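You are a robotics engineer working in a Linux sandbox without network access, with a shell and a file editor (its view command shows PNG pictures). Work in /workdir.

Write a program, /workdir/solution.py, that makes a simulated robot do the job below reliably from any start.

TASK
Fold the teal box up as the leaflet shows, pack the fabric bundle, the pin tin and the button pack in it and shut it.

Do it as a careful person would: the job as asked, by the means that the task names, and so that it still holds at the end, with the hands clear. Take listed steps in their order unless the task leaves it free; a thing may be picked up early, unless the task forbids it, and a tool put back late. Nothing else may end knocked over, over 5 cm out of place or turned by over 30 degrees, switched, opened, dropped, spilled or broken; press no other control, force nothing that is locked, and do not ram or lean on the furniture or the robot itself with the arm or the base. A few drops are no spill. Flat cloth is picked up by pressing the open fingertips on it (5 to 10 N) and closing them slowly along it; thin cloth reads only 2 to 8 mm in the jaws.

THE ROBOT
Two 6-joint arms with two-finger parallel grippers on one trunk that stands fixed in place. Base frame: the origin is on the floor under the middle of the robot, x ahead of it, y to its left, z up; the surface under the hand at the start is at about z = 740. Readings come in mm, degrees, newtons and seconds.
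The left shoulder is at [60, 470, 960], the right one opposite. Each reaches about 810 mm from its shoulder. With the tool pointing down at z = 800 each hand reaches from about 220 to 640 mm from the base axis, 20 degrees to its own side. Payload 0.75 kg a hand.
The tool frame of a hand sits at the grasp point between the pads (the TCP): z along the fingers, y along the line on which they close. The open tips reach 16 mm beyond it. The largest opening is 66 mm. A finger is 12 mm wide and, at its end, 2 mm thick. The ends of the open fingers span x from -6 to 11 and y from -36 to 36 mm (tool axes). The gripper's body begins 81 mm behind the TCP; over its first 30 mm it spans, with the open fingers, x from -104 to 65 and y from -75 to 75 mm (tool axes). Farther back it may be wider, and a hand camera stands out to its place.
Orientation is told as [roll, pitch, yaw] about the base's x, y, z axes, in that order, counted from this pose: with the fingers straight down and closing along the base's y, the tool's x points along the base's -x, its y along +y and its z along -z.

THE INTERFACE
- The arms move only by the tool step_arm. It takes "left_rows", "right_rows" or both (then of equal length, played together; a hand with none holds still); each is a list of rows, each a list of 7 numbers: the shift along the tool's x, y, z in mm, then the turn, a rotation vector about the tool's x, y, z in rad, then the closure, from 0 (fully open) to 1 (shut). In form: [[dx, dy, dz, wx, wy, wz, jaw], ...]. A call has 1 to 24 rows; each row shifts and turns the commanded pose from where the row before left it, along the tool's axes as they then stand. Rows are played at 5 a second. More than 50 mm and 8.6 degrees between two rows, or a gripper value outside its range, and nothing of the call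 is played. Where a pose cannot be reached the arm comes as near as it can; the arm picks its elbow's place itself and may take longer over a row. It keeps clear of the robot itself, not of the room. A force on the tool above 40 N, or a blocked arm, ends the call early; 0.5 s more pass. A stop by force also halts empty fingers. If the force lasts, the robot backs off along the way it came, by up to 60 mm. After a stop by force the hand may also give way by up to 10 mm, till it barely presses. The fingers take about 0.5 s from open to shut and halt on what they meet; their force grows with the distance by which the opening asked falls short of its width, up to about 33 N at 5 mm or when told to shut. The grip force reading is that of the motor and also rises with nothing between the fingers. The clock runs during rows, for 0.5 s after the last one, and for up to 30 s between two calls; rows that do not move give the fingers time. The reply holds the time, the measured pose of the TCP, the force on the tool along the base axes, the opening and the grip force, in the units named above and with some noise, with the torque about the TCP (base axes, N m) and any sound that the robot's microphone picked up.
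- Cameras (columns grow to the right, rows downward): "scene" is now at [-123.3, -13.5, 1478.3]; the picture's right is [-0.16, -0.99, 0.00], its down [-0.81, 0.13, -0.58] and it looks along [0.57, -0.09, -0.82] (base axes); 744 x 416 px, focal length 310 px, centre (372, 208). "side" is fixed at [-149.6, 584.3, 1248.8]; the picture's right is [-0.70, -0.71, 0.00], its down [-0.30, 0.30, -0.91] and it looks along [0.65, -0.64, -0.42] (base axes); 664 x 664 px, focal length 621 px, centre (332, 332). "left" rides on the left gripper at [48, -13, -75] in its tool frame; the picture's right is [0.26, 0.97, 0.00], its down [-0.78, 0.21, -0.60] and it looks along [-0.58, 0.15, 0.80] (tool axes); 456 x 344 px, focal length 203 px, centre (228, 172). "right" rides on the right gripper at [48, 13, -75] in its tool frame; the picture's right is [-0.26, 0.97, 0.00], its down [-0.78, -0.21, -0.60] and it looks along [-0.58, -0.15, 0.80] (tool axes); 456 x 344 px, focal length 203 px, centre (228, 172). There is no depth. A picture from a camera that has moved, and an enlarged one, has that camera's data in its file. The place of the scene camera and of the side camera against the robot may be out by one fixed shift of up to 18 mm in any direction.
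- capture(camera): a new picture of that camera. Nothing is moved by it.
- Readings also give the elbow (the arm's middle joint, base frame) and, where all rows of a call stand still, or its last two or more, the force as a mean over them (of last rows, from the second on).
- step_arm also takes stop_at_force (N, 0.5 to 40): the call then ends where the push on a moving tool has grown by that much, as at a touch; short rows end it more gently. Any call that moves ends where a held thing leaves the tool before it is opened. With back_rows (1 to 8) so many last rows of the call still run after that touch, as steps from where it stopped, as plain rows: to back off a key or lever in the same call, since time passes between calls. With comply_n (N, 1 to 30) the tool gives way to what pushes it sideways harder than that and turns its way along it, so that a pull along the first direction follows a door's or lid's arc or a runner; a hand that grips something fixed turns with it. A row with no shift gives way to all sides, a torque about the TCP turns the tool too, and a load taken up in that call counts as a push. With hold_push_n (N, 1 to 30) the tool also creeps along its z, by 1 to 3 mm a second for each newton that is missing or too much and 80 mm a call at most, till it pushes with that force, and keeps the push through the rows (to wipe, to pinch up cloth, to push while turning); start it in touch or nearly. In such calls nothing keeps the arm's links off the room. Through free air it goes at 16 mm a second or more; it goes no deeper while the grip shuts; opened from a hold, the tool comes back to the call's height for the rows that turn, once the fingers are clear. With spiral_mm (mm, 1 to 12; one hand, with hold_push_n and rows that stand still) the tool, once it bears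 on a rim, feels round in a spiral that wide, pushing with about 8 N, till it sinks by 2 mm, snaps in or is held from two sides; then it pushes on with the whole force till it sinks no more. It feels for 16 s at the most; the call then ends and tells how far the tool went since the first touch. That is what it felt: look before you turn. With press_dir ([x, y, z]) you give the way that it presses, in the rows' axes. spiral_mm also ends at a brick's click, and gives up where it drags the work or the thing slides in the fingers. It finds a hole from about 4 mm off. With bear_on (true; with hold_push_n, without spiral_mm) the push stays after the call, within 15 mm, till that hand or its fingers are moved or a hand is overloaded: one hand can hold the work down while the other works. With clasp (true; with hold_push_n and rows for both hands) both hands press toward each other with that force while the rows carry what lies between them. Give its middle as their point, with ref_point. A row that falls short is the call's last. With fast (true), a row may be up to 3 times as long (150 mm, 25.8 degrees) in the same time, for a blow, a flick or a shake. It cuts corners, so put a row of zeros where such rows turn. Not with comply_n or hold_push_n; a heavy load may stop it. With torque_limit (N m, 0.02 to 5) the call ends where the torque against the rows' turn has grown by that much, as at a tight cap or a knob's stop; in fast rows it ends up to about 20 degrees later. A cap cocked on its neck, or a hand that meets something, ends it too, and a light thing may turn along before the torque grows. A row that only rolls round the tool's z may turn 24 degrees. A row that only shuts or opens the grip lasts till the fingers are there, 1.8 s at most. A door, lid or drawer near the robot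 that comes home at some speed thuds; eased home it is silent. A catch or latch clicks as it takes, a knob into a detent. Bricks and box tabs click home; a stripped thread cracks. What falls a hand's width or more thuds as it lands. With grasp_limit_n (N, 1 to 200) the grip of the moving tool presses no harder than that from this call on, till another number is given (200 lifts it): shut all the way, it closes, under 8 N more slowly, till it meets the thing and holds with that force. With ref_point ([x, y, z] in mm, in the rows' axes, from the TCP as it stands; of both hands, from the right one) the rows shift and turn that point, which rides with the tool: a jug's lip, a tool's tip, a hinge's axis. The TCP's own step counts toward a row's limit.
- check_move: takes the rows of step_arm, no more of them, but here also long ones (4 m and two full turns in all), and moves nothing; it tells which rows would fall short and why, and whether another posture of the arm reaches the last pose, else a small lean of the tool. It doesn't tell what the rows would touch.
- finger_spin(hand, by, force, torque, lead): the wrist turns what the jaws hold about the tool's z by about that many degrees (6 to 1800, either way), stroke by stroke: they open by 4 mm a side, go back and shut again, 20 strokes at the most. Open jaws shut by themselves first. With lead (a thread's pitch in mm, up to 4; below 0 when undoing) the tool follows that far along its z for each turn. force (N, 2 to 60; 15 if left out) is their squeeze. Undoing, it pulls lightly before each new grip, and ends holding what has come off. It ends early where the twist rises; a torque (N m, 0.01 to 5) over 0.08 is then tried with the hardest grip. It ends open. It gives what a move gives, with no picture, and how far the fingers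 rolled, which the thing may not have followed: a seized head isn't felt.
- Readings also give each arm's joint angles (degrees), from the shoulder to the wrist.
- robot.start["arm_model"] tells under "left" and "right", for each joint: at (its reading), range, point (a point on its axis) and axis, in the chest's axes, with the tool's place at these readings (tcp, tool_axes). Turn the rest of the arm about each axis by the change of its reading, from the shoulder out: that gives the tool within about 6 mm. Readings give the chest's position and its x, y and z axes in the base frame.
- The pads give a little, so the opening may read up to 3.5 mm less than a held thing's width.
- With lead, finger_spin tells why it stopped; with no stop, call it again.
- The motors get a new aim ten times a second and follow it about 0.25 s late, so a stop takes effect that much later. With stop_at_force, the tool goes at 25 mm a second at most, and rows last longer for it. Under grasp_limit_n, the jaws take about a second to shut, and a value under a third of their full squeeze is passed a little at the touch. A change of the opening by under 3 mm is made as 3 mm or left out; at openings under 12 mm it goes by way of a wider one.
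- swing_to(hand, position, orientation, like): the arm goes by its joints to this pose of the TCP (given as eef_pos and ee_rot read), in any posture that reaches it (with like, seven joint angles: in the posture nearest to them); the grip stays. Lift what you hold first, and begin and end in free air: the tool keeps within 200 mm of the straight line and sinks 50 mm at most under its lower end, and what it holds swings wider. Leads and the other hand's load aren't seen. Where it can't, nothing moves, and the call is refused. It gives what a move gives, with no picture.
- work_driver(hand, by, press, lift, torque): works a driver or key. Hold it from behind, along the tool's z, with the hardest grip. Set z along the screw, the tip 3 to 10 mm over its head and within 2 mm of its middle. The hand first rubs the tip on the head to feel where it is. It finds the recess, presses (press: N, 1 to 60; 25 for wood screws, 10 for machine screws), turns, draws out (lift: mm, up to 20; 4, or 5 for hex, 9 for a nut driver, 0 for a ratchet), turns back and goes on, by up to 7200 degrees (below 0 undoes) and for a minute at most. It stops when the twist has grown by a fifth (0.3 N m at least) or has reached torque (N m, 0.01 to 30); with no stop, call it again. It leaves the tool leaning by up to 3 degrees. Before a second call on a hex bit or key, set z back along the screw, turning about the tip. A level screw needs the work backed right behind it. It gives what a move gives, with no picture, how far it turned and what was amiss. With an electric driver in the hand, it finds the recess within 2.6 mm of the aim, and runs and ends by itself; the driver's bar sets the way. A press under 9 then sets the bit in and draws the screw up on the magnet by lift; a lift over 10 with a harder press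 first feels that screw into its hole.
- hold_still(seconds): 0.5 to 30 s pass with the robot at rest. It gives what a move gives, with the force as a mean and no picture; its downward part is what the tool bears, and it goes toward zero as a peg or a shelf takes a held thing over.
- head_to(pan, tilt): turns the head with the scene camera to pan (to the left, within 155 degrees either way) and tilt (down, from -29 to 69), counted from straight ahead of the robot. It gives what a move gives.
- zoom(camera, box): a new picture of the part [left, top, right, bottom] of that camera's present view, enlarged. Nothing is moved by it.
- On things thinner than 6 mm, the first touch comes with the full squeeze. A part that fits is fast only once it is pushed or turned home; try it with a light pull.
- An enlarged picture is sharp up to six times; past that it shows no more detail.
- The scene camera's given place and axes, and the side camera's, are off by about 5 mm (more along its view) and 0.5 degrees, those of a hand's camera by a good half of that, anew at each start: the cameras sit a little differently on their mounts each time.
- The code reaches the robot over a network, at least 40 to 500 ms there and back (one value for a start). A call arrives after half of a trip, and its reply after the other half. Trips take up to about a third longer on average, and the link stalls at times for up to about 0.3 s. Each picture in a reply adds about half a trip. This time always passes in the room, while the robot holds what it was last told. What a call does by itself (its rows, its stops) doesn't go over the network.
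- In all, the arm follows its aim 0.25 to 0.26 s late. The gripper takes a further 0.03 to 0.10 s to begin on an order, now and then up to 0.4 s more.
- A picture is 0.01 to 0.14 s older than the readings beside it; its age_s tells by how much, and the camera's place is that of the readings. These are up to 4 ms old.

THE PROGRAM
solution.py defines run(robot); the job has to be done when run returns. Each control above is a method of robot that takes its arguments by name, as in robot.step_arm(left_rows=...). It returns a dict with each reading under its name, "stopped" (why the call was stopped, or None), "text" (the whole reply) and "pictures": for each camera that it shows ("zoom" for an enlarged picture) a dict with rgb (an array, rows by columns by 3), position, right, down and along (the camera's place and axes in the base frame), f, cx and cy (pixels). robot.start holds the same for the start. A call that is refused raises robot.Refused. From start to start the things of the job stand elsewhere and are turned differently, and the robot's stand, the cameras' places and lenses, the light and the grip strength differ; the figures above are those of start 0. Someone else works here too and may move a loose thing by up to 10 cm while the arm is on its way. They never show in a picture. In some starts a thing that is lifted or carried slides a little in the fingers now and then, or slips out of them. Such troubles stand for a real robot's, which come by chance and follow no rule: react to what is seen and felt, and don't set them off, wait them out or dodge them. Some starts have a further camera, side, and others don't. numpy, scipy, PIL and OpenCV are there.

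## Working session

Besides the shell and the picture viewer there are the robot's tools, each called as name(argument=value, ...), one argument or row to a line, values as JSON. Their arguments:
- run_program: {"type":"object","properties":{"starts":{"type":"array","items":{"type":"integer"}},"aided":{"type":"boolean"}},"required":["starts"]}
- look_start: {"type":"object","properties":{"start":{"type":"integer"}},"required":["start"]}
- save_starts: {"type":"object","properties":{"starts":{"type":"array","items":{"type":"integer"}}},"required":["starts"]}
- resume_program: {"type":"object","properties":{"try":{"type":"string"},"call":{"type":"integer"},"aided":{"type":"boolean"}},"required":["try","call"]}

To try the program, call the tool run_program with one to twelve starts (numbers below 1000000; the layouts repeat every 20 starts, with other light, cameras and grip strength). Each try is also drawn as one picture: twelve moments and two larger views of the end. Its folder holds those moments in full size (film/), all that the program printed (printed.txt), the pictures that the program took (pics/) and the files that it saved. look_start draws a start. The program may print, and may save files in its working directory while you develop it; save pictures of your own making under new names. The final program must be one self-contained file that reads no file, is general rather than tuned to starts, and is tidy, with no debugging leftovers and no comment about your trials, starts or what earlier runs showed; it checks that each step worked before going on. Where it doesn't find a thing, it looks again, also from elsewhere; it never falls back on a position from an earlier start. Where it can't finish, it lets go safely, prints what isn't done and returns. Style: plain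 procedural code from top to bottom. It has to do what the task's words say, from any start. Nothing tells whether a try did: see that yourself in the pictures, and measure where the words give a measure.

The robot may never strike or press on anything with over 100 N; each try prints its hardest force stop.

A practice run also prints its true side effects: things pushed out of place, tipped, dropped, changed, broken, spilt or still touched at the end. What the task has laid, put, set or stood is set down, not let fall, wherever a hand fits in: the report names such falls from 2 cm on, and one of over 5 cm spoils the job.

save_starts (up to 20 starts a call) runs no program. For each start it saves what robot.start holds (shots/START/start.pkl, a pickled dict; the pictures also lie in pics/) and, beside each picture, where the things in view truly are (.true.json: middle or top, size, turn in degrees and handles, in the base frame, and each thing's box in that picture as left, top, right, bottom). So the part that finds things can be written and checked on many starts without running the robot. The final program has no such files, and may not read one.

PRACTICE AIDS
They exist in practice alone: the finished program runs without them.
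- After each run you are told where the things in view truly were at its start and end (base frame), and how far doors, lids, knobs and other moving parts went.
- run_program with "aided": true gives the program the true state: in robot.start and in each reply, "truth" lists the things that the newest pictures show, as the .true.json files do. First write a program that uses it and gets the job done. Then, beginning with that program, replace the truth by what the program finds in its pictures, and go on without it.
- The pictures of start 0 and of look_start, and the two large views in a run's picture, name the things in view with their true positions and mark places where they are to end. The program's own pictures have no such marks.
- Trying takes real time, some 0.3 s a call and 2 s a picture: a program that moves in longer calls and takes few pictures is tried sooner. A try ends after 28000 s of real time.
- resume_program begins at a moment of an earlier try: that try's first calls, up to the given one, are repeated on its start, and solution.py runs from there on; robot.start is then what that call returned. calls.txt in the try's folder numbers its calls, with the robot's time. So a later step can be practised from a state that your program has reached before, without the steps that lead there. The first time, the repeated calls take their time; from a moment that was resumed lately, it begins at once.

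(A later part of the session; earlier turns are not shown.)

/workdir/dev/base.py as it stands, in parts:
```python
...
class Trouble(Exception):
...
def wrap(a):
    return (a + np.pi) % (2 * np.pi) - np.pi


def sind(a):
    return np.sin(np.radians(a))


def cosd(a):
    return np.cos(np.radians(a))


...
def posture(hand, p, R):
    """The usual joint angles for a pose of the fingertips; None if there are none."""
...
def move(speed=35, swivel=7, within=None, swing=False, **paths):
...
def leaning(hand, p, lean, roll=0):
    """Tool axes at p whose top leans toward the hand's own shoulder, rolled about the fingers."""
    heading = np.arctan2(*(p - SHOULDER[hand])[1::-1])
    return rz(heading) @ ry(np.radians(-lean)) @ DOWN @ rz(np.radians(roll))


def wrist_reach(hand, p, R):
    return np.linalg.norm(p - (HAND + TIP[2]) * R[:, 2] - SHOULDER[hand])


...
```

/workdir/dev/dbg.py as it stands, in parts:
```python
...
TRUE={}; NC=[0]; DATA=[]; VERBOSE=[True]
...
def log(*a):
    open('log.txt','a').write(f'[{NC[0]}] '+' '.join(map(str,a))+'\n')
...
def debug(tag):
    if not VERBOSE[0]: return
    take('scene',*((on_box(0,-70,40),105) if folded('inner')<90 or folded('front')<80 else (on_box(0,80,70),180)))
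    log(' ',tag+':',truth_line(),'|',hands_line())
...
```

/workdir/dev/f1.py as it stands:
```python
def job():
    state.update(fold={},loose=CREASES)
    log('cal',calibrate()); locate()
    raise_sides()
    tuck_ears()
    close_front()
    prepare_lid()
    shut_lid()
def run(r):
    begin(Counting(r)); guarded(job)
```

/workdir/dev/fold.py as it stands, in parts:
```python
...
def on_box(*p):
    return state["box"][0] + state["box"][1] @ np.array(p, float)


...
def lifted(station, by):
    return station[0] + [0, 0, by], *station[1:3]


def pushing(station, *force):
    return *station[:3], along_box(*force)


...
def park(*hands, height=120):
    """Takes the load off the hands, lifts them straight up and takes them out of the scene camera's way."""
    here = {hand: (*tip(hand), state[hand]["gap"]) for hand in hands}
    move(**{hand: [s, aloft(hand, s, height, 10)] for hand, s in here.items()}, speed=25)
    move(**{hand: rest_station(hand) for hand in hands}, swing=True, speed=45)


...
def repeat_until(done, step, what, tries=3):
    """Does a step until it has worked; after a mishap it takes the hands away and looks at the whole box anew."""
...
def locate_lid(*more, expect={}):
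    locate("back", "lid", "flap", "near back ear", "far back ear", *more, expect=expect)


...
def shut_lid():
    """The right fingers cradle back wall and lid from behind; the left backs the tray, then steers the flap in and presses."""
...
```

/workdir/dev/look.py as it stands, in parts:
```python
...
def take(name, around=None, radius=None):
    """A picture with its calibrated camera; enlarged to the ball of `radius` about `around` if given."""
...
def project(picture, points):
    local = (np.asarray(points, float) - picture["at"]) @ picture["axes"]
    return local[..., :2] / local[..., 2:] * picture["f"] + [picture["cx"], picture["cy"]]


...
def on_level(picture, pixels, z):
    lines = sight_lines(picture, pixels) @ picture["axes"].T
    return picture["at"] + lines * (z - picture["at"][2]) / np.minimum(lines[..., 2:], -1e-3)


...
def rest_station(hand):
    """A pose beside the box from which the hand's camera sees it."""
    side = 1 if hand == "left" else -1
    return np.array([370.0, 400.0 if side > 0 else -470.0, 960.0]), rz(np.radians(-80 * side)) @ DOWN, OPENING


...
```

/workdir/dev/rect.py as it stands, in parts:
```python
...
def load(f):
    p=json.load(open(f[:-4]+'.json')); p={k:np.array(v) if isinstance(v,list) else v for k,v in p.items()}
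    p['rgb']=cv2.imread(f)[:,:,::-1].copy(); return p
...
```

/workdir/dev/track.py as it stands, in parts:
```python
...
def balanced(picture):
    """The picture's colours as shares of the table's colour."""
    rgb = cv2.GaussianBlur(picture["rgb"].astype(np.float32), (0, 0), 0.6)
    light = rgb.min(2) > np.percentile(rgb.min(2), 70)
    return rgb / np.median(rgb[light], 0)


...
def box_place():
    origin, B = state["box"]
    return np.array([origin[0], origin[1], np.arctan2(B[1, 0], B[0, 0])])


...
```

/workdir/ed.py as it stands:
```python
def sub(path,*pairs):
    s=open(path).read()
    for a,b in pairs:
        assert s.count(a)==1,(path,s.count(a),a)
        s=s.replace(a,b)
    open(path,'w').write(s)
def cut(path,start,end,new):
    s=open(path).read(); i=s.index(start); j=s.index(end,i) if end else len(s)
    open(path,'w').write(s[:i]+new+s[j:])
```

```bash
cd /workdir && cat > dev/pack.py <<'EOF'


# ---------------------------------------------------------------- finding the things to pack

THICK = 18.0


def rectangle(x0, x1, y):
    return np.array([(x0, -y), (x1, -y), (x1, y), (x0, y)], float)


# half length, half width and corner radius; colour; its patches seen from above, and how far down they go; place and turn in the tray
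ITEMS = {
    "fabric bundle": dict(shape=(42.5, 25, 0), colour="red", patches=[rectangle(-42.5, -11, 25), rectangle(11, 42.5, 25)], depth=6, home=(0, 31, 0)),
    "pin tin": dict(shape=(25.5, 25.5, 25.5), colour="blue", patches=[25.5 * np.c_[cosd(np.arange(0, 360, 20)), sind(np.arange(0, 360, 20))]],
                    depth=6, home=(-25, -27, 0)),
    "button pack": dict(shape=(27.5, 20, 0), colour="yellow", patches=[rectangle(-27.5, 27.5, 20)], depth=THICK, home=(35, -29, 0)),
}


def colour_patches(picture, colour):
    """Numbers the patches of a colour, each filled out to its convex hull."""
    rgb = balanced(picture)
    r, g, b = np.moveaxis(rgb, 2, 0)
    excess = {"red": (r - np.maximum(g, b)) / 0.5, "blue": (b - np.maximum(r, g)) / 0.35, "yellow": (np.minimum(r, g) - b) / 0.45}[colour]
    mask = cv2.morphologyEx(np.uint8(excess > rgb.mean(2) + 0.03), cv2.MORPH_OPEN, np.ones((2, 2), np.uint8), anchor=(0, 0))
    filled = np.zeros_like(mask)
    for contour in cv2.findContours(np.roll(mask, (-1, -1), (0, 1)), cv2.RETR_EXTERNAL, cv2.CHAIN_APPROX_SIMPLE)[0]:
        cv2.fillConvexPoly(filled, cv2.convexHull(contour), 1)
    return ndimage.label(filled)[0]


def in_tray(place):
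    return np.abs((place[:2] - state["box"][0][:2]) @ state["box"][1][:2, :2]).max() < 72


def ground(place):
    return TABLE + CARD * in_tray(place)


def item_match(picture, patches, name, place):
    """The overlap of a thing, so placed, with the coloured patches that it touches; from 0 to 1."""
    item, top = ITEMS[name], ground(place) + THICK
    cover = np.zeros(patches.shape, np.uint8)
    for corners in item["patches"]:
        flat = place[:2] + corners @ rz(place[2])[:2, :2].T
        pixels = project(picture, [(*p, z) for p in flat for z in (top, top - item["depth"])]) - 0.5
        cv2.fillConvexPoly(cover, np.int32(cv2.convexHull(np.float32(np.clip(pixels, -2000, 2000))) * 16), 1, shift=4)
    shared = np.bincount(patches[cover > 0], minlength=patches.max() + 1)
    sizes = np.bincount(patches.ravel())
    touched = (shared > 0.2 * sizes)[1:] | (shared > 0.2 * shared.sum())[1:]
    return shared[1:].sum() / max(1, shared[0] + np.where(touched, sizes[1:], shared[1:]).sum())


def fit_item(picture, name):
    """Overlap and place (x, y, angle) of each patch in a picture that may be this thing, the best first."""
    patches = colour_patches(picture, ITEMS[name]["colour"])
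    fits = []
    for number, (rows, columns) in enumerate(ndimage.find_objects(patches), 1):
        pixels = np.argwhere(patches[rows, columns] == number)[:, ::-1] + [columns.start + 0.5, rows.start + 0.5]
        flat = on_level(picture, pixels, TABLE + THICK)[:, :2]
        middle = flat.mean(0)
        if not 500 < cv2.contourArea(cv2.convexHull(np.float32(flat))) < 6000 or np.linalg.norm(middle - SHOULDER["left"][:2]) > 850:
            continue
        margin = 2 * max(rows.stop - rows.start, columns.stop - columns.start)
        x0, y0 = max(0, columns.start - margin), max(0, rows.start - margin)
        part, view = patches[y0:rows.stop + margin, x0:columns.stop + margin], dict(picture, cx=picture["cx"] - x0, cy=picture["cy"] - y0)

        def score(x):
            return item_match(view, part, name, x)

        offset = ITEMS[name]["patches"][0].mean(0)
        x = max((np.r_[middle - rz(a)[:2, :2] @ offset, a] for a in np.radians(np.arange(0, 360, 15))), key=score)
        best = score(x)
        for step in (4, 2, 1, 0.5):
            for way in list(np.diag([step, step, step / 40])) * 3:
                for sign in (1, -1):
                    while (trial := score(x + sign * way)) > best:
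                        x, best = x + sign * way, trial
        fits.append((best, x))
    return sorted(fits, key=lambda fit: -fit[0])


def spot_item(camera, name):
    """The thing's place as one camera sees it; None if it doesn't."""
    fits = fit_item(take(camera), name)
    if camera == "scene":
        closer = [fit_item(take(camera, np.r_[place[:2], TABLE + THICK], 80), name) for score, place in fits[:2] if score > 0.4]
        fits = sorted(sum(closer, []), key=lambda fit: -fit[0])
    spotted(camera, name, fits)
    return fits[0][1] if fits and fits[0][0] > (0.55 if in_tray(fits[0][1]) else 0.72) else None


def find_item(name):
    """Looks for a thing with the scene camera, then from several places with the left hand's."""
    place = spot_item("scene", name)
    for x, y in ((400, 100), (330, 300), (520, 230), (520, 480)):
        if place is None:
            p = np.array([x, y, TABLE + 230.0])
            move(left=(p, leaning("left", p, 20), OPENING), swing=True, speed=45)
            place = spot_item("left", name)
            place = spot_item("scene", name) if place is None else place
    if place is None:
        raise Trouble(f"the {name} isn't to be seen")
    state["items"][name] = place
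    return place
EOF
cat >> dev/dbg.py <<'EOF'
def spotted(camera,name,fits):
    t=TRUE.get(name)
    log(f"  {camera} {name}: "+' '.join(f"{s:.2f} {p[:2].round().astype(int)} {np.degrees(p[2])%180:.0f}" for s,p in fits[:2]), t and f"true {[int(x) for x in t['centre']]} {t['yaw']%180:.0f} t{t['tilt']}")
EOF
cat > dev/ti.py <<'EOF'
import sys,pickle,time,json,glob,numpy as np,cv2
G={'__name__':'x'}; exec(''.join(open(f'/workdir/dev/{p}.py').read() for p in('base','look','track','fold','pack')),G)
np.set_printoptions(precision=0,suppress=True,linewidth=200)
G['state']['box']=G['blank_frame'](G['LID_SPOT'])
for s in range(20):
    st=pickle.load(open(f'shots/{s}/start.pkl','rb')); T={}
    for f in glob.glob(f'shots/{s}/pics/*.true.json'): T.update({t['name']:t for t in json.load(open(f))['things']})
    o=[]
    for n in G['ITEMS']:
        t=T.get(n); o.append(f"| {t and np.array(t['centre'][:2])}")
        for cam in('scene','left'):
            p=dict(st['pictures'][cam]); p['at']=np.array(p['position']); p['axes']=np.array([p['right'],p['down'],p['along']]).T
            fits=G['fit_item'](p,n)
            o.append(cam[0]+':'+','.join(f"{a:.2f}"+(f"@{np.linalg.norm(x[:2]-t['centre'][:2]):.0f}" if t else '')+(f"/{(np.degrees(x[2])-t['yaw']+90)%180-90:.0f}" if t and n!='pin tin' and k==0 else '') for k,(a,x) in enumerate(fits[:3]) if k==0 or (t and np.linalg.norm(x[:2]-fits[0][1][:2])>30)))
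    print(s,*o)
EOF
time python3 dev/ti.py
```

```text
0 | [384. 253.] s:0.55@15/2 l:0.72@9/-1,0.61@438 | [672. 271.] s:0.74@20,0.62@334 l:0.70@23 | [640. 171.] s:0.86@520/-14,0.72@15 l:0.69@27/15
1 | [369. 307.] s:0.55@13/-0,0.27@515 l:0.80@18/3 | [531. 231.] s:0.82@12,0.64@503 l:0.84@13 | [670. 239.] s:0.81@559/-50,0.64@12 l:0.70@7/4
2 | [353. 280.] s:0.72@589/84,0.44@25,0.38@722 l:0.78@4/2 | [455. 275.] s:0.85@36,0.63@524 l:0.86@1,0.58@458 | [601. 262.] s:0.82@572/-77,0.81@42,0.37@897 l:0.77@5/15,0.18@535
3 | [359. 262.] s:0.63@477/-61,0.46@12,0.46@10 l: | [476. 234.] s:0.78@7,0.64@455 l:0.85@37,0.30@497 | [497. 337.] s:0.89@432/-82,0.78@10 l:0.92@26/-5,0.64@499
4 | [265. 226.] s:0.71@619/10,0.57@32,0.57@32 l:0.54@604/42 | [370. 362.] s:0.85@34,0.63@439 l:0.96@8 | [470. 261.] s:0.83@38/6,0.79@571 l:0.97@9/-2,0.68@568
5 | [325. 285.] s:0.84@1097/61,0.66@540,0.41@12 l:0.79@12/2,0.25@525 | [316. 384.] s:0.84@13,0.65@459 l:0.89@10 | [514. 348.] s:0.88@496/-27,0.76@17,0.73@1241 l:0.84@15/2
6 | [332. 257.] s:0.66@526/24,0.40@32 l:0.95@84/9,0.87@31 | [535. 265.] s:0.66@442,0.29@23 l:0.71@54,0.61@430 | [460. 231.] s:0.87@582/-27,0.80@28 l:0.82@36/11
7 | [247. 299.] s:0.59@502/60 l:0.47@461/-38 | [349. 299.] s:0.83@13,0.60@436 l:0.95@9 | [464. 263.] s:0.89@521/-21,0.75@17 l:0.90@12/0
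8 | [267. 383.] s:0.49@23/-3 l:0.87@5/-3 | [361. 314.] s:0.79@18,0.64@498 l:0.90@9 | [477. 330.] s:0.88@530/69,0.74@24 l:0.87@9/3
9 | [379. 308.] s:0.69@471/-59 l:0.82@10/1 | [261. 245.] s:0.82@23,0.66@576 l:0.47@561 | [676. 257.] s:0.88@1282/-14,0.86@495,0.59@25 l:0.74@16/-7
10 | [372. 343.] s:0.61@535/11,0.50@26,0.48@27 l:0.78@61/-4,0.77@15,0.43@446 | [413. 245.] s:0.88@20,0.67@556 l:0.91@19 | [573. 306.] s:0.82@523/-51,0.81@28 l:0.82@25/-6,0.52@429
11 | [235. 382.] s:0.59@551/84 l:0.42@469/-17 | [441. 397.] s:0.76@21,0.65@396 l:0.86@23 | [334. 428.] s:0.93@500/-48,0.74@21 l:0.96@23/1
12 | [342. 267.] s:0.47@18/-2,0.47@548 l:0.84@13/4,0.23@533 | [607. 272.] s:0.67@435 l:0.77@15,0.33@429 | [503. 304.] s:0.83@519/-52,0.69@6,0.42@259 l:0.86@13/4,0.18@223
13 | [391. 321.] s:0.64@444/-48 l:0.78@12/2,0.32@371 | [488. 309.] s:0.75@34,0.61@422 l:0.84@11,0.31@356 | [312. 246.] s:0.88@639/3,0.78@27 l:0.75@551/33
14 | [299. 333.] s:0.53@485/-7 l:0.78@42/-7,0.77@27,0.41@502 | [445. 225.] s:0.77@7,0.65@488 l:0.80@36 | [551. 261.] s:0.87@517/55,0.72@13,0.40@891 l:0.77@41/8,0.22@583
15 | [269. 271.] s:0.61@552/32,0.58@19,0.58@18 l:0.89@7/1,0.16@539 | [457. 249.] s:0.82@19,0.66@491 l:0.92@6 | [550. 303.] s:0.89@498/-18,0.75@28 l:0.79@8/-12
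16 | [384. 347.] s:0.43@26/-11,0.42@483 l:0.84@11/-5,0.71@469 | [494. 360.] s:0.71@23 l:0.86@3 | [549. 270.] s:0.89@549/21,0.74@31 l:
17 | [345. 365.] s:0.48@27/9 l:0.70@11/-1 | [524. 376.] s:0.69@23,0.63@411 l:0.73@10,0.31@417 | [502. 291.] s:0.83@594/-53,0.80@25 l:0.76@14/1
18 | [307. 315.] s:0.19@540/86 l:0.92@62/-7,0.89@10 | [412. 303.] s:0.79@16,0.63@463 l:0.85@11 | [636. 315.] s:0.82@473/61,0.66@21 l:0.74@34/4
19 | [379. 243.] s:0.68@541/-78,0.61@20,0.52@22 l:0.83@8/-1,0.55@493 | [542. 271.] s:0.87@21,0.68@459 l: | [432. 360.] s:0.87@498/-63,0.86@19,0.35@733 l:0.92@8/0,0.20@456
real	0m6.570s
user	0m6.444s
sys	0m0.241s
```

```bash
cd /workdir && cat > /tmp/v.py <<'EOF'
import sys,pickle,json,glob,numpy as np,cv2
G={'__name__':'x'}; exec(''.join(open(f'/workdir/dev/{p}.py').read() for p in('base','look','track','fold','pack')),G)
G['state']['box']=G['blank_frame'](G['LID_SPOT'])
rows=[]
for s,cam in((4,'scene'),(7,'scene'),(18,'scene'),(13,'scene'),(10,'left'),(6,'left')):
    st=pickle.load(open(f'shots/{s}/start.pkl','rb')); p=dict(st['pictures'][cam])
    m=np.dstack([G['colour_patches'](p,c)>0 for c in('red','yellow','blue')]).astype(np.uint8)*255
    a,b=p['rgb'],m
    if cam=='scene': a,b=a[80:330,20:352],b[80:330,20:352]
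    rows.append(cv2.resize(np.hstack([a,b]),(900,339)))
cv2.imwrite('/tmp/v.png',np.vstack([np.hstack(rows[i:i+2]) for i in(0,2,4)])[...,::-1])
EOF
python3 /tmp/v.py
```

```text
(no output)
```

View /tmp/v.png

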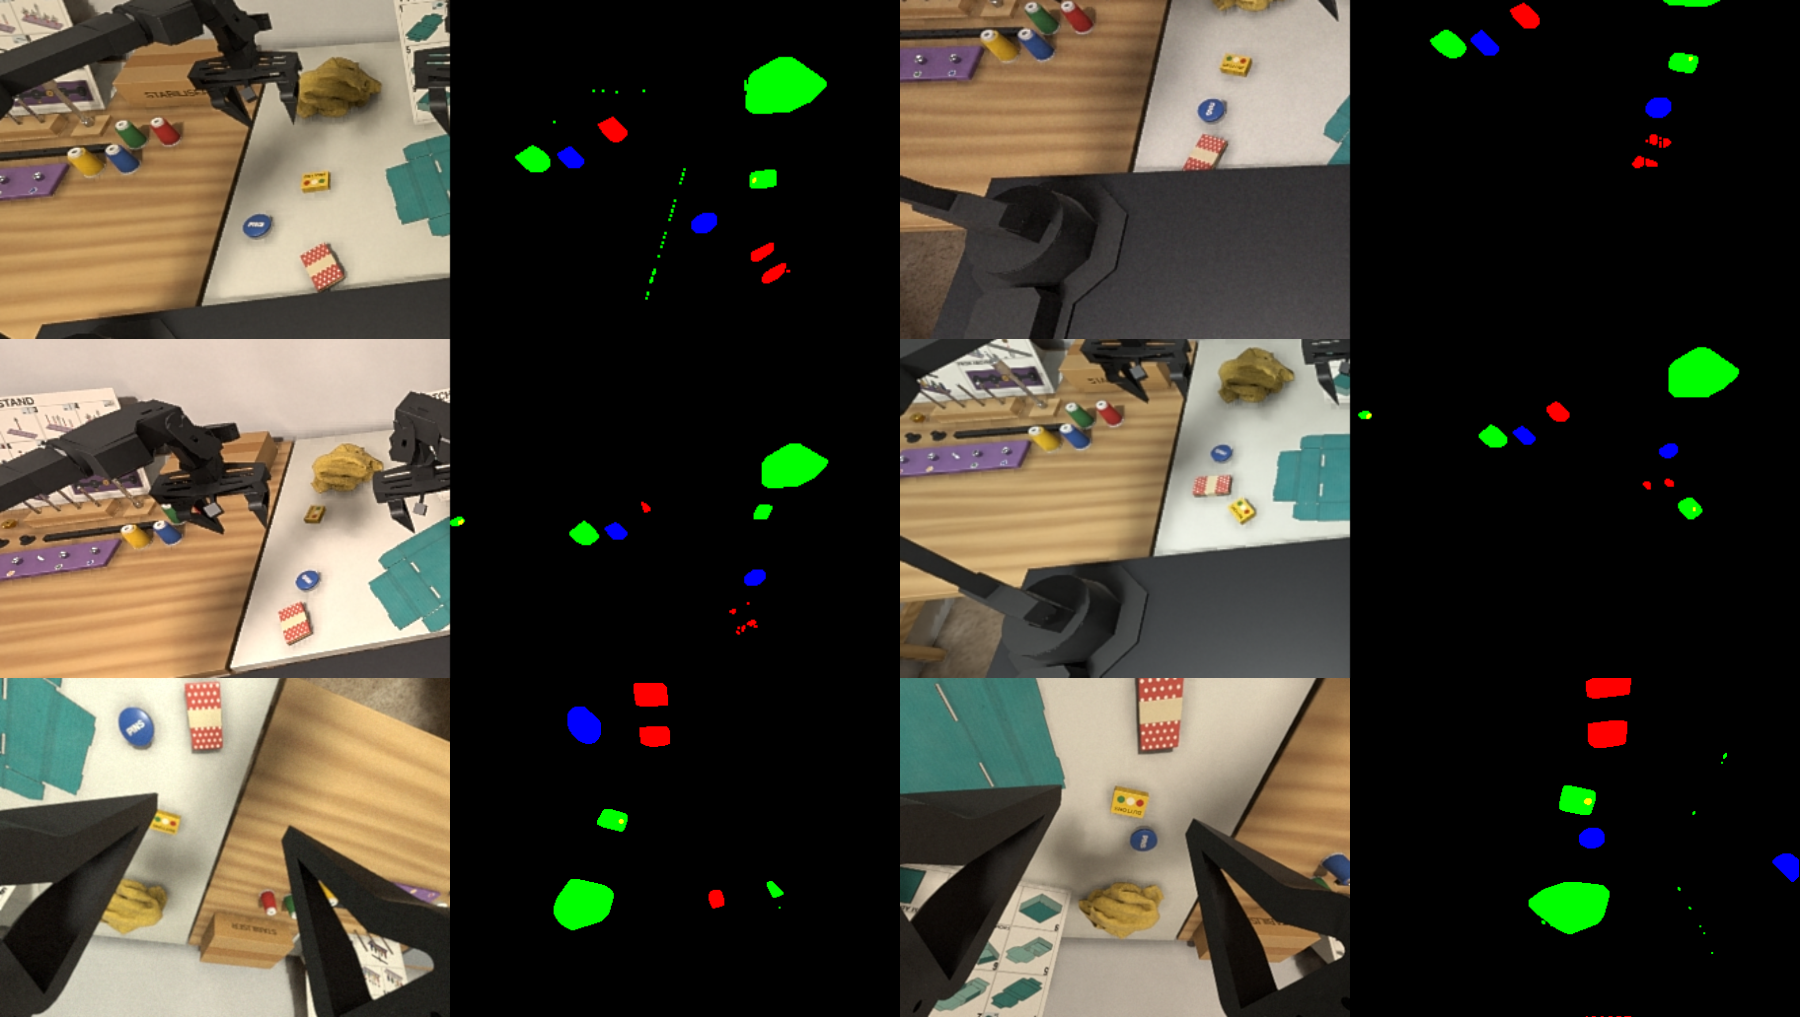

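```bash
cd /workdir && cat > /tmp/p2.py <<'EOF'
from ed import sub,cut
cut('dev/pack.py','def colour_patches','def in_tray','''def colour_patches(picture, colour):
    """Numbers the patches of a colour that lie on the pale table or on the card, each filled out to its convex hull."""
    rgb = balanced(picture)
    r, g, b = np.moveaxis(rgb / (rgb.mean(2, keepdims=True) + 0.03), 2, 0)
    mask = {"red": r - g - np.abs(g - b) > 0.3, "blue": b - np.maximum(r, g) > 0.3, "yellow": np.minimum(r, g) - b > 0.45}[colour]
    patches = np.zeros(mask.shape, np.int32)
    contours, _ = cv2.findContours(np.uint8(ndimage.binary_opening(mask, np.ones((2, 2)))), cv2.RETR_EXTERNAL, cv2.CHAIN_APPROX_SIMPLE)
    for hull in map(cv2.convexHull, contours):
        (x, y), radius = cv2.minEnclosingCircle(hull)
        around = np.radians(np.arange(0, 360, 10))
        if np.median(ndimage.map_coordinates(r - b, [y + 2 * radius * np.sin(around), x + 2 * radius * np.cos(around)], order=0, mode="nearest")) < 0.3:
            cv2.fillConvexPoly(patches, hull, 1)
    return ndimage.label(patches)[0]


''')
cut('dev/pack.py','def spot_item',None,'''def spot_item(camera, name):
    """The thing's place as one camera sees it; None if it doesn't."""
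    fits = fit_item(take(camera), name)
    if camera == "scene":
        closer = [fit_item(take(camera, np.r_[place[:2], TABLE + THICK], 80), name) for score, place in fits[:2] if score > 0.3]
        fits = sorted(sum(closer, []), key=lambda fit: -fit[0])
    spotted(camera, name, fits)
    if fits and fits[0][0] > (0.55 if in_tray(fits[0][1]) else 0.72):
        state["items"][name] = fits[0][1]
        return fits[0][1]
    return None


def find_item(name):
    """Looks for a thing with the scene camera and with the left hand's, which goes from place to place until it is found."""
    p, R, gap = rest_station("left")
    for shift in ((0, 0, 0), (-80, -70, 0), (130, -60, 0), (0, -260, 0), (40, 150, 0)):
        move(left=(p + shift, R, gap), swing=True, speed=45)
        for camera in ("scene", "left"):
            place = spot_item(camera, name)
            if place is not None:
                return place
    raise Trouble(f"the {name} isn't to be seen")


# ---------------------------------------------------------------- packing

GRIP_HEIGHT = 5.0
PLATFORM = (-320, 0, 0, 500, 700, 0, 830)


def obstacles(but):
    """Upright blocks (x, y, angle, half length, half width, corner radius, top): the robot's platform, the tray's walls, the other things."""
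    angle = box_place()[2]
    walls = [(*on_box(x, y, 0)[:2], angle, length, width, 0, TABLE + 53) for x, y, length, width in
             ((SIDE_HINGE, 0, 1.5, 87), (-SIDE_HINGE, 0, 1.5, 87), (0, SANDWICH, 83, 5), (0, 86, 83, 2))]
    return [PLATFORM] + walls + [(*place, *ITEMS[name]["shape"], ground(place) + THICK) for name, place in state["items"].items() if name != but]


def clearance(points, blocks):
    least = np.inf
    for x, y, angle, length, width, radius, top in blocks:
        out = np.abs((points[:, :2] - [x, y]) @ rz(angle)[:2, :2]) - [length - radius, width - radius]
        beside = np.linalg.norm(np.maximum(out, 0), axis=1) + np.minimum(out.max(1), 0) - radius
        least = min(least, np.maximum(beside, points[:, 2] - top).min())
    return least


def hand_points(p, R, gap):
    """Points on the outsides of the fingers and on the corners of the gripper's body."""
    fingers = [(x * (5 + 0.37 * s), y * (gap / 2 + 2 + 0.45 * s), -s) for s in range(0, 61, 4) for x in (-1, 0, 1) for y in (-1, 1)]
    body = [(x, side * y, -97) for x, y in ((-110, 22), (-70, 22), (-32, 75), (28, 75), (62, 22)) for side in (-1, 1)]
    return p + np.array(fingers + body) @ R.T


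def item_points(name, place):
    length, width, radius = ITEMS[name]["shape"]
    a = np.arange(5, 360, 10)
    rim = np.c_[np.clip(2 * cosd(a), -1, 1) * (length - radius) + radius * cosd(a), np.clip(2 * sind(a), -1, 1) * (width - radius) + radius * sind(a)]
    return np.c_[place[:2] + np.r_[rim, [(0, 0)]] @ rz(place[2])[:2, :2].T, np.full(len(a) + 1, TABLE)]


def heading_of(p):
    return np.arctan2(*(p[:2] - SHOULDER["left"][:2])[::-1])


def carrying_at(xy, height, roll, lean, gap):
    """The left fingers round a thing whose bottom is at this height; rolled from the arm's heading, leaning about the line they close on."""
    return np.r_[xy[:2], height + GRIP_HEIGHT], rz(heading_of(xy) + roll) @ ry(np.radians(lean)) @ DOWN, gap


def grip_rolls(name, place, across):
    """The rolls at which the fingers close across the thing's width (0) or its length (1)."""
    turns = np.arange(0, 360, 30) if ITEMS[name]["shape"][2] else np.array([0, 180]) + 90 * across
    return [roll for roll in wrap(place[2] + np.radians(turns) - heading_of(place)) if abs(roll) < np.radians(160)]


def best_grip(name, place, across, lean, play):
    """Cost and roll of the best way to have the fingers, `play` wider than the thing, round it at a place."""
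    options = [(np.inf, 0)]
    for roll in grip_rolls(name, place, across):
        station = carrying_at(place, ground(place), roll, lean, 2 * ITEMS[name]["shape"][1 - across] + play)
        q, reach = posture("left", *station[:2]), wrist_reach("left", *station[:2])
        if q is not None and reach < 584 and abs(q[4]) > 0.35 and abs(q[5]) < 2.9:
            points = hand_points(*station)
            blocks = obstacles(name)
            room = min(clearance(points, blocks[1:]), clearance(points, blocks[:1]) - 12)
            if room > -4:
                options.append((3 * max(0, 8 - room) + max(0, reach - 560) / 2 + abs(roll) + abs(lean) / 5, roll))
    return min(options)


def plan_carry(name, place, targets, leans):
    """The cheapest way to carry a thing to one of the targets: (across, lean, roll there, target, roll at the target); None if there is none."""
    plans = []
    for across in (0, 1) if ITEMS[name]["shape"][1] < ITEMS[name]["shape"][0] < 30 else (0,):
        for lean in leans:
            cost, roll = best_grip(name, place, across, lean, 12)
            for target in targets if cost < np.inf else ():
                more, last_roll = best_grip(name, target, across, lean, 6)
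                plans.append((cost + more + 6 * across, across, lean, roll, target, last_roll))
    best = min(plans, key=lambda plan: plan[0], default=[np.inf])
    return best[1:] if best[0] < np.inf else None


def choose_plan(name, place):
    """Straight to the thing's place in the tray, or to another free one there, or else first to a handier place on the table."""
    def free(targets, room):
        return [target for target in targets if clearance(item_points(name, target), obstacles(name)) > room]

    def tray(x, y, angle):
        return np.r_[on_box(x, y, 0)[:2], box_place()[2] + np.radians(angle)]

    home = free([tray(*ITEMS[name]["home"])], 2)
    elsewhere = [] if home else free([tray(x, y, a) for x in range(-36, 37, 12) for y in range(-30, 43, 12) for a in (0, 90)], 3)
    table = free([np.array([x, y, a]) for x in (400, 480) for y in (220, 300, 380) for a in np.radians([0, 45, 90, 135])], 35)
    return plan_carry(name, place, home + elsewhere, range(-20, 21, 10)) or plan_carry(name, place, table, range(-36, 37, 12))


def pick_up(name):
    """Hovers over a thing until the hand's camera agrees on where it lies, then grips it; returns the plan for carrying it."""
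    place = state["items"][name]
    for _ in range(5):
        plan = choose_plan(name, place)
        if plan is None:
            raise Trouble(f"the fingers can't get round the {name}")
        across, lean, roll = plan[:3]
        width = 2 * ITEMS[name]["shape"][1 - across]
        p, R, gap = carrying_at(place, ground(place), roll, lean, min(OPENING, width + (10 if in_tray(place) else 18)))
        move(left=(p - 100 * R[:, 2], R, OPENING), swing=True, speed=45, within=3)
        last, place = place, spot_item("left", name)
        if place is None:
            place = find_item(name)
        elif np.linalg.norm((place - last)[:2]) < 8 and (ITEMS[name]["shape"][2] or abs(wrap(2 * (place[2] - last[2]))) < 0.3):
            break
    else:
        raise Trouble(f"the {name} doesn't stay where it was seen")
    if not ITEMS[name]["shape"][2]:
        roll += wrap(2 * (place[2] - last[2])) / 2
    p, R, _ = carrying_at(place, ground(place), roll, lean, gap)
    move(left=(p - 24 * R[:, 2], R, gap), speed=20, within=1)
    move(left=(p, R, gap), speed=8, within=2)
    move(left=[(p, R, 0)] * 7, grasp_limit_n=10)
    debug(f"gripped {plan}")
    if abs(state["reply"]["left_width"] - width + 1) > 7:
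        raise Trouble(f"the {name} isn't between the fingers")
    return (across, lean, roll, *plan[3:])


def carry(name):
    """Takes a thing low over the table to the tray, lifts it over the wall, sets it down and lets go."""
    across, lean, roll, target, last_roll = pick_up(name)
    place, held = state["items"][name], state["reply"]["left_width"]
    way = []
    for share in np.linspace(0, 1, 13):
        at = place + share * (target - place)
        near_box = np.linalg.norm(at[:2] - state["box"][0][:2]) < 185
        way.append(carrying_at(at, TABLE + (66 if near_box else 28), roll + share * (last_roll - roll), lean, 0))
    down = carrying_at(target, ground(target), last_roll, lean, 0)
    state["carrying"] = True
    move(left=way, speed=22, swivel=6, within=1.5)
    move(left=lifted(down, 24), speed=10, within=1)
    debug("over")
    if state["reply"]["left_width"] < held - 8:
        raise Trouble(f"the {name} has slipped out")
    move(left=[down, pushing(down, 0, 0, -2)], speed=6)
    state["carrying"] = False
    debug("set")
    p, R = tip("left")
    move(left=[(p, R, 0)] + [(p, R, held + 8)] * 2, grasp_limit_n=200)
    move(left=(p + [0, 0, 30], R, held + 8), speed=8)
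    park("left")


def packed(name):
    place = find_item(name)
    points = (item_points(name, place) - state["box"][0]) @ state["box"][1]
    return np.abs(points[:, 0]).max() < 75 and -66 < points[:, 1].min() and points[:, 1].max() < 84


def pack():
    for name in ITEMS:
        spot_item("scene", name)
    for name in ITEMS:
        repeat_until(lambda: packed(name), lambda: carry(name), f"the {name} isn't in the box", 6)
    locate_lid()
''')
sub('dev/f1.py',("state.update(fold={},loose=CREASES)","state.update(fold={},loose=CREASES,items={})"),("    shut_lid()","    pack()\n    shut_lid()"))
EOF
python3 /tmp/p2.py; python3 dev/ti.py; cat > dev/tp.py <<'EOF'
import sys,pickle,time,json,glob,numpy as np,cv2
G={'__name__':'x'}; exec(''.join(open(f'/workdir/dev/{p}.py').read() for p in('base','look','track','fold','pack')),G)
np.set_printoptions(precision=0,suppress=True,linewidth=200); st=G['state']
st['box']=G['blank_frame'](G['LID_SPOT']+[0,10,0]); st['left']=dict(offset=np.zeros(6),shift=np.zeros(3))
for s in range(20):
    T={}
    for f in glob.glob(f'shots/{s}/pics/*.true.json'): T.update({t['name']:t for t in json.load(open(f))['things']})
    st['items']={n:np.r_[T[n]['centre'][:2],np.radians(T[n]['yaw'])] for n in G['ITEMS'] if n in T}; o=[]; t0=time.time()
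    for n in list(st['items']):
        o.append('|')
        for k in range(3):
            pl=G['choose_plan'](n,st['items'][n])
            if not pl: o.append('NONE'); break
            a,l,r,t,r2=pl; c=[G['best_grip'](n,p,a,l,g)[0] for p,g in((st['items'][n],12),(t,6))]
            o.append(f"a{a} l{l} r{np.degrees(r):.0f}>{np.degrees(r2):.0f} c{c[0]:.0f},{c[1]:.0f}"+('' if G['in_tray'](t) else f' via {t[:2]};')); st['items'][n]=t
            if G['in_tray'](t): break
    print(s,*o,f'{time.time()-t0:.1f}s')
EOF
python3 dev/tp.py
```

```text
0 | [384. 253.] s:0.70@10/5 l:0.86@8/-2 | [672. 271.] s:0.78@18 l:0.77@19 | [640. 171.] s:0.74@12/-10 l:0.70@20/15
1 | [369. 307.] s:0.71@9/5,0.33@496 l:0.88@14/3 | [531. 231.] s:0.86@7 l:0.90@8 | [670. 239.] s:0.65@5/73 l:0.73@4/-12
2 | [353. 280.] s:0.72@25/3,0.52@737 l:0.87@2/2 | [455. 275.] s:0.91@28 l:0.89@4,0.59@467 | [601. 262.] s:0.79@32/-5,0.36@896 l:0.79@7/-2,0.19@550
3 | [359. 262.] s:0.68@10/6 l: | [476. 234.] s:0.82@11 l:0.89@39 | [497. 337.] s:0.77@11/-3 l:0.93@29/-7,0.64@506
4 | [265. 226.] s:0.75@17/2 l:0.55@617/27 | [370. 362.] s:0.88@24 l:0.98@12 | [470. 261.] s:0.82@27/6 l:0.97@12/-0,0.70@578
5 | [325. 285.] s:0.65@6/-3 l:0.85@15/3 | [316. 384.] s:0.82@6 l:0.93@13 | [514. 348.] s:0.76@11/20,0.68@1237 l:0.86@19/0
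6 | [332. 257.] s:0.63@20/2 l:0.98@82/9,0.93@29 | [535. 265.] s:0.65@17 l:0.75@55 | [460. 231.] s:0.76@15/-6 l:0.83@38/14
7 | [247. 299.] s:0.58@10/-9 l: | [349. 299.] s:0.82@10 l:0.97@8 | [464. 263.] s:0.74@10/0 l:0.92@8/-3
8 | [267. 383.] s:0.69@11/6 l:0.92@9/-2 | [361. 314.] s:0.86@8 l:0.93@11 | [477. 330.] s:0.72@9/10 l:0.88@16/3
9 | [379. 308.] s:0.64@19/-6 l:0.90@8/-1 | [261. 245.] s:0.86@12 l:0.48@562 | [676. 257.] s:0.87@1273/-14,0.61@19,0.49@966 l:0.75@12/-8
10 | [372. 343.] s:0.70@14/5 l:0.88@61/-4,0.87@12 | [413. 245.] s:0.91@14 l:0.94@16 | [573. 306.] s:0.82@21/1 l:0.83@20/-9,0.53@435
11 | [235. 382.] s:0.53@21/-13 l: | [441. 397.] s:0.81@11 l:0.91@19 | [334. 428.] s:0.76@15/-7 l:0.96@20/2
12 | [342. 267.] s:0.65@3/7 l:0.90@12/4 | [607. 272.] s:0.33@8 l:0.82@9,0.42@443 | [503. 304.] s:0.86@502/-69,0.69@2,0.42@263 l:0.87@8/4,0.18@234
13 | [391. 321.] s:0.59@22/-5 l:0.88@8/1,0.33@380 | [488. 309.] s:0.76@23 l:0.90@6 | [312. 246.] s:0.78@13/-6 l:0.78@560/30
14 | [299. 333.] s:0.72@895/-39,0.58@5,0.57@7 l:0.88@32/4,0.52@525 | [445. 225.] s:0.80@5 l:0.85@41 | [551. 261.] s:0.71@5/16,0.40@893 l:0.80@47/11
15 | [269. 271.] s:0.74@11/-1 l:0.92@4/4,0.20@540 | [457. 249.] s:0.81@11 l:0.96@3 | [550. 303.] s:0.73@13/-12 l:0.81@5/3
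16 | [384. 347.] s:0.64@19/-2,0.43@471 l:0.91@13/-5 | [494. 360.] s:0.77@11 l:0.91@4 | [549. 270.] s:0.73@19/2 l:
17 | [345. 365.] s:0.66@17/-2 l:0.84@18/1 | [524. 376.] s:0.72@15 l:0.84@17,0.35@430 | [502. 291.] s:0.78@16/13 l:0.79@17/-11
18 | [307. 315.] s:0.61@8/2,0.22@521 l:0.96@60/-6,0.92@6 | [412. 303.] s:0.82@5 l:0.90@8 | [636. 315.] s:0.66@6/24 l:0.75@28/4
19 | [379. 243.] s:0.72@11/2 l:0.87@7/-0 | [542. 271.] s:0.88@12 l: | [432. 360.] s:0.83@13/7,0.36@725 l:0.94@5/2,0.20@465
0 | a0 l-10 r-58>56 c3,26 | a0 l-20 r5>-39 c9,31 | a1 l-20 r-9>-34 c14,34 0.0s
1 | a0 l-10 r79>56 c3,26 | a0 l0 r-6>-39 c0,16 | a1 l-36 r32>15 c8,7 via [400. 380.]; a0 l0 r-75>56 c1,16 0.1s
2 | a0 l-10 r-20>56 c2,26 | a0 l0 r-11>-39 c0,16 | a0 l-10 r-33>56 c3,21 0.1s
3 | a0 l-10 r-54>56 c3,26 | a0 l0 r-4>-39 c0,16 | a0 l0 r-29>56 c1,16 0.1s
4 | a0 l-10 r-101>56 c4,26 | a0 l0 r13>-39 c0,16 | a0 l0 r-60>56 c1,16 0.1s
5 | a0 l10 r-1>-124 c2,27 | a0 l0 r-14>-39 c0,16 | a0 l0 r89>56 c2,16 0.1s
6 | a0 l-10 r48>56 c3,26 | a0 l0 r-8>-39 c0,16 | a0 l0 r-67>56 c1,16 0.1s
7 | a0 l10 r21>-124 c2,27 | a0 l0 r-8>-39 c0,16 | a0 l0 r-78>56 c1,16 0.1s
8 | a0 l-10 r-122>56 c4,26 | a0 l0 r-11>-39 c0,16 | a0 l0 r-2>56 c0,16 0.1s
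9 | a0 l-10 r-73>56 c3,26 | a0 l10 r10>-69 c2,17 | a1 l-36 r27>15 c8,7 via [400. 380.]; a0 l0 r-75>56 c1,16 0.1s
10 | a0 l-10 r41>56 c3,26 | a0 l0 r-12>-39 c0,16 | a0 l0 r-75>56 c1,16 0.1s
11 | a0 l36 r-21>-18 c10,8 via [400. 300.]; a0 l-10 r-18>56 c2,26 | a0 l0 r7>-39 c0,16 | a0 l0 r-81>56 c1,16 0.1s
12 | a0 l-10 r-67>56 c3,26 | a0 l-10 r-10>111 c2,18 | a0 l0 r-56>56 c1,16 0.1s
13 | a0 l-10 r-68>56 c3,26 | a0 l0 r-7>-39 c0,16 | a0 l0 r78>56 c1,16 0.1s
14 | a0 l-10 r70>56 c3,26 | a0 l0 r11>-39 c0,16 | a0 l0 r6>56 c0,16 0.1s
15 | a0 l10 r54>-124 c3,27 | a0 l0 r-10>-39 c0,16 | a0 l0 r76>56 c1,16 0.1s
16 | a0 l10 r-7>-124 c2,27 | a0 l0 r-3>-39 c0,16 | a0 l0 r44>56 c1,16 0.1s
17 | a0 l-10 r-80>56 c3,26 | a0 l0 r13>-39 c0,16 | a0 l0 r-51>56 c1,16 0.1s
18 | a0 l-10 r54>56 c3,26 | a0 l0 r9>-39 c0,16 | a0 l-10 r2>56 c2,21 0.1s
19 | a0 l-10 r-37>56 c3,26 | a0 l0 r11>-39 c0,16 | a0 l0 r-50>56 c1,16 0.1s
```

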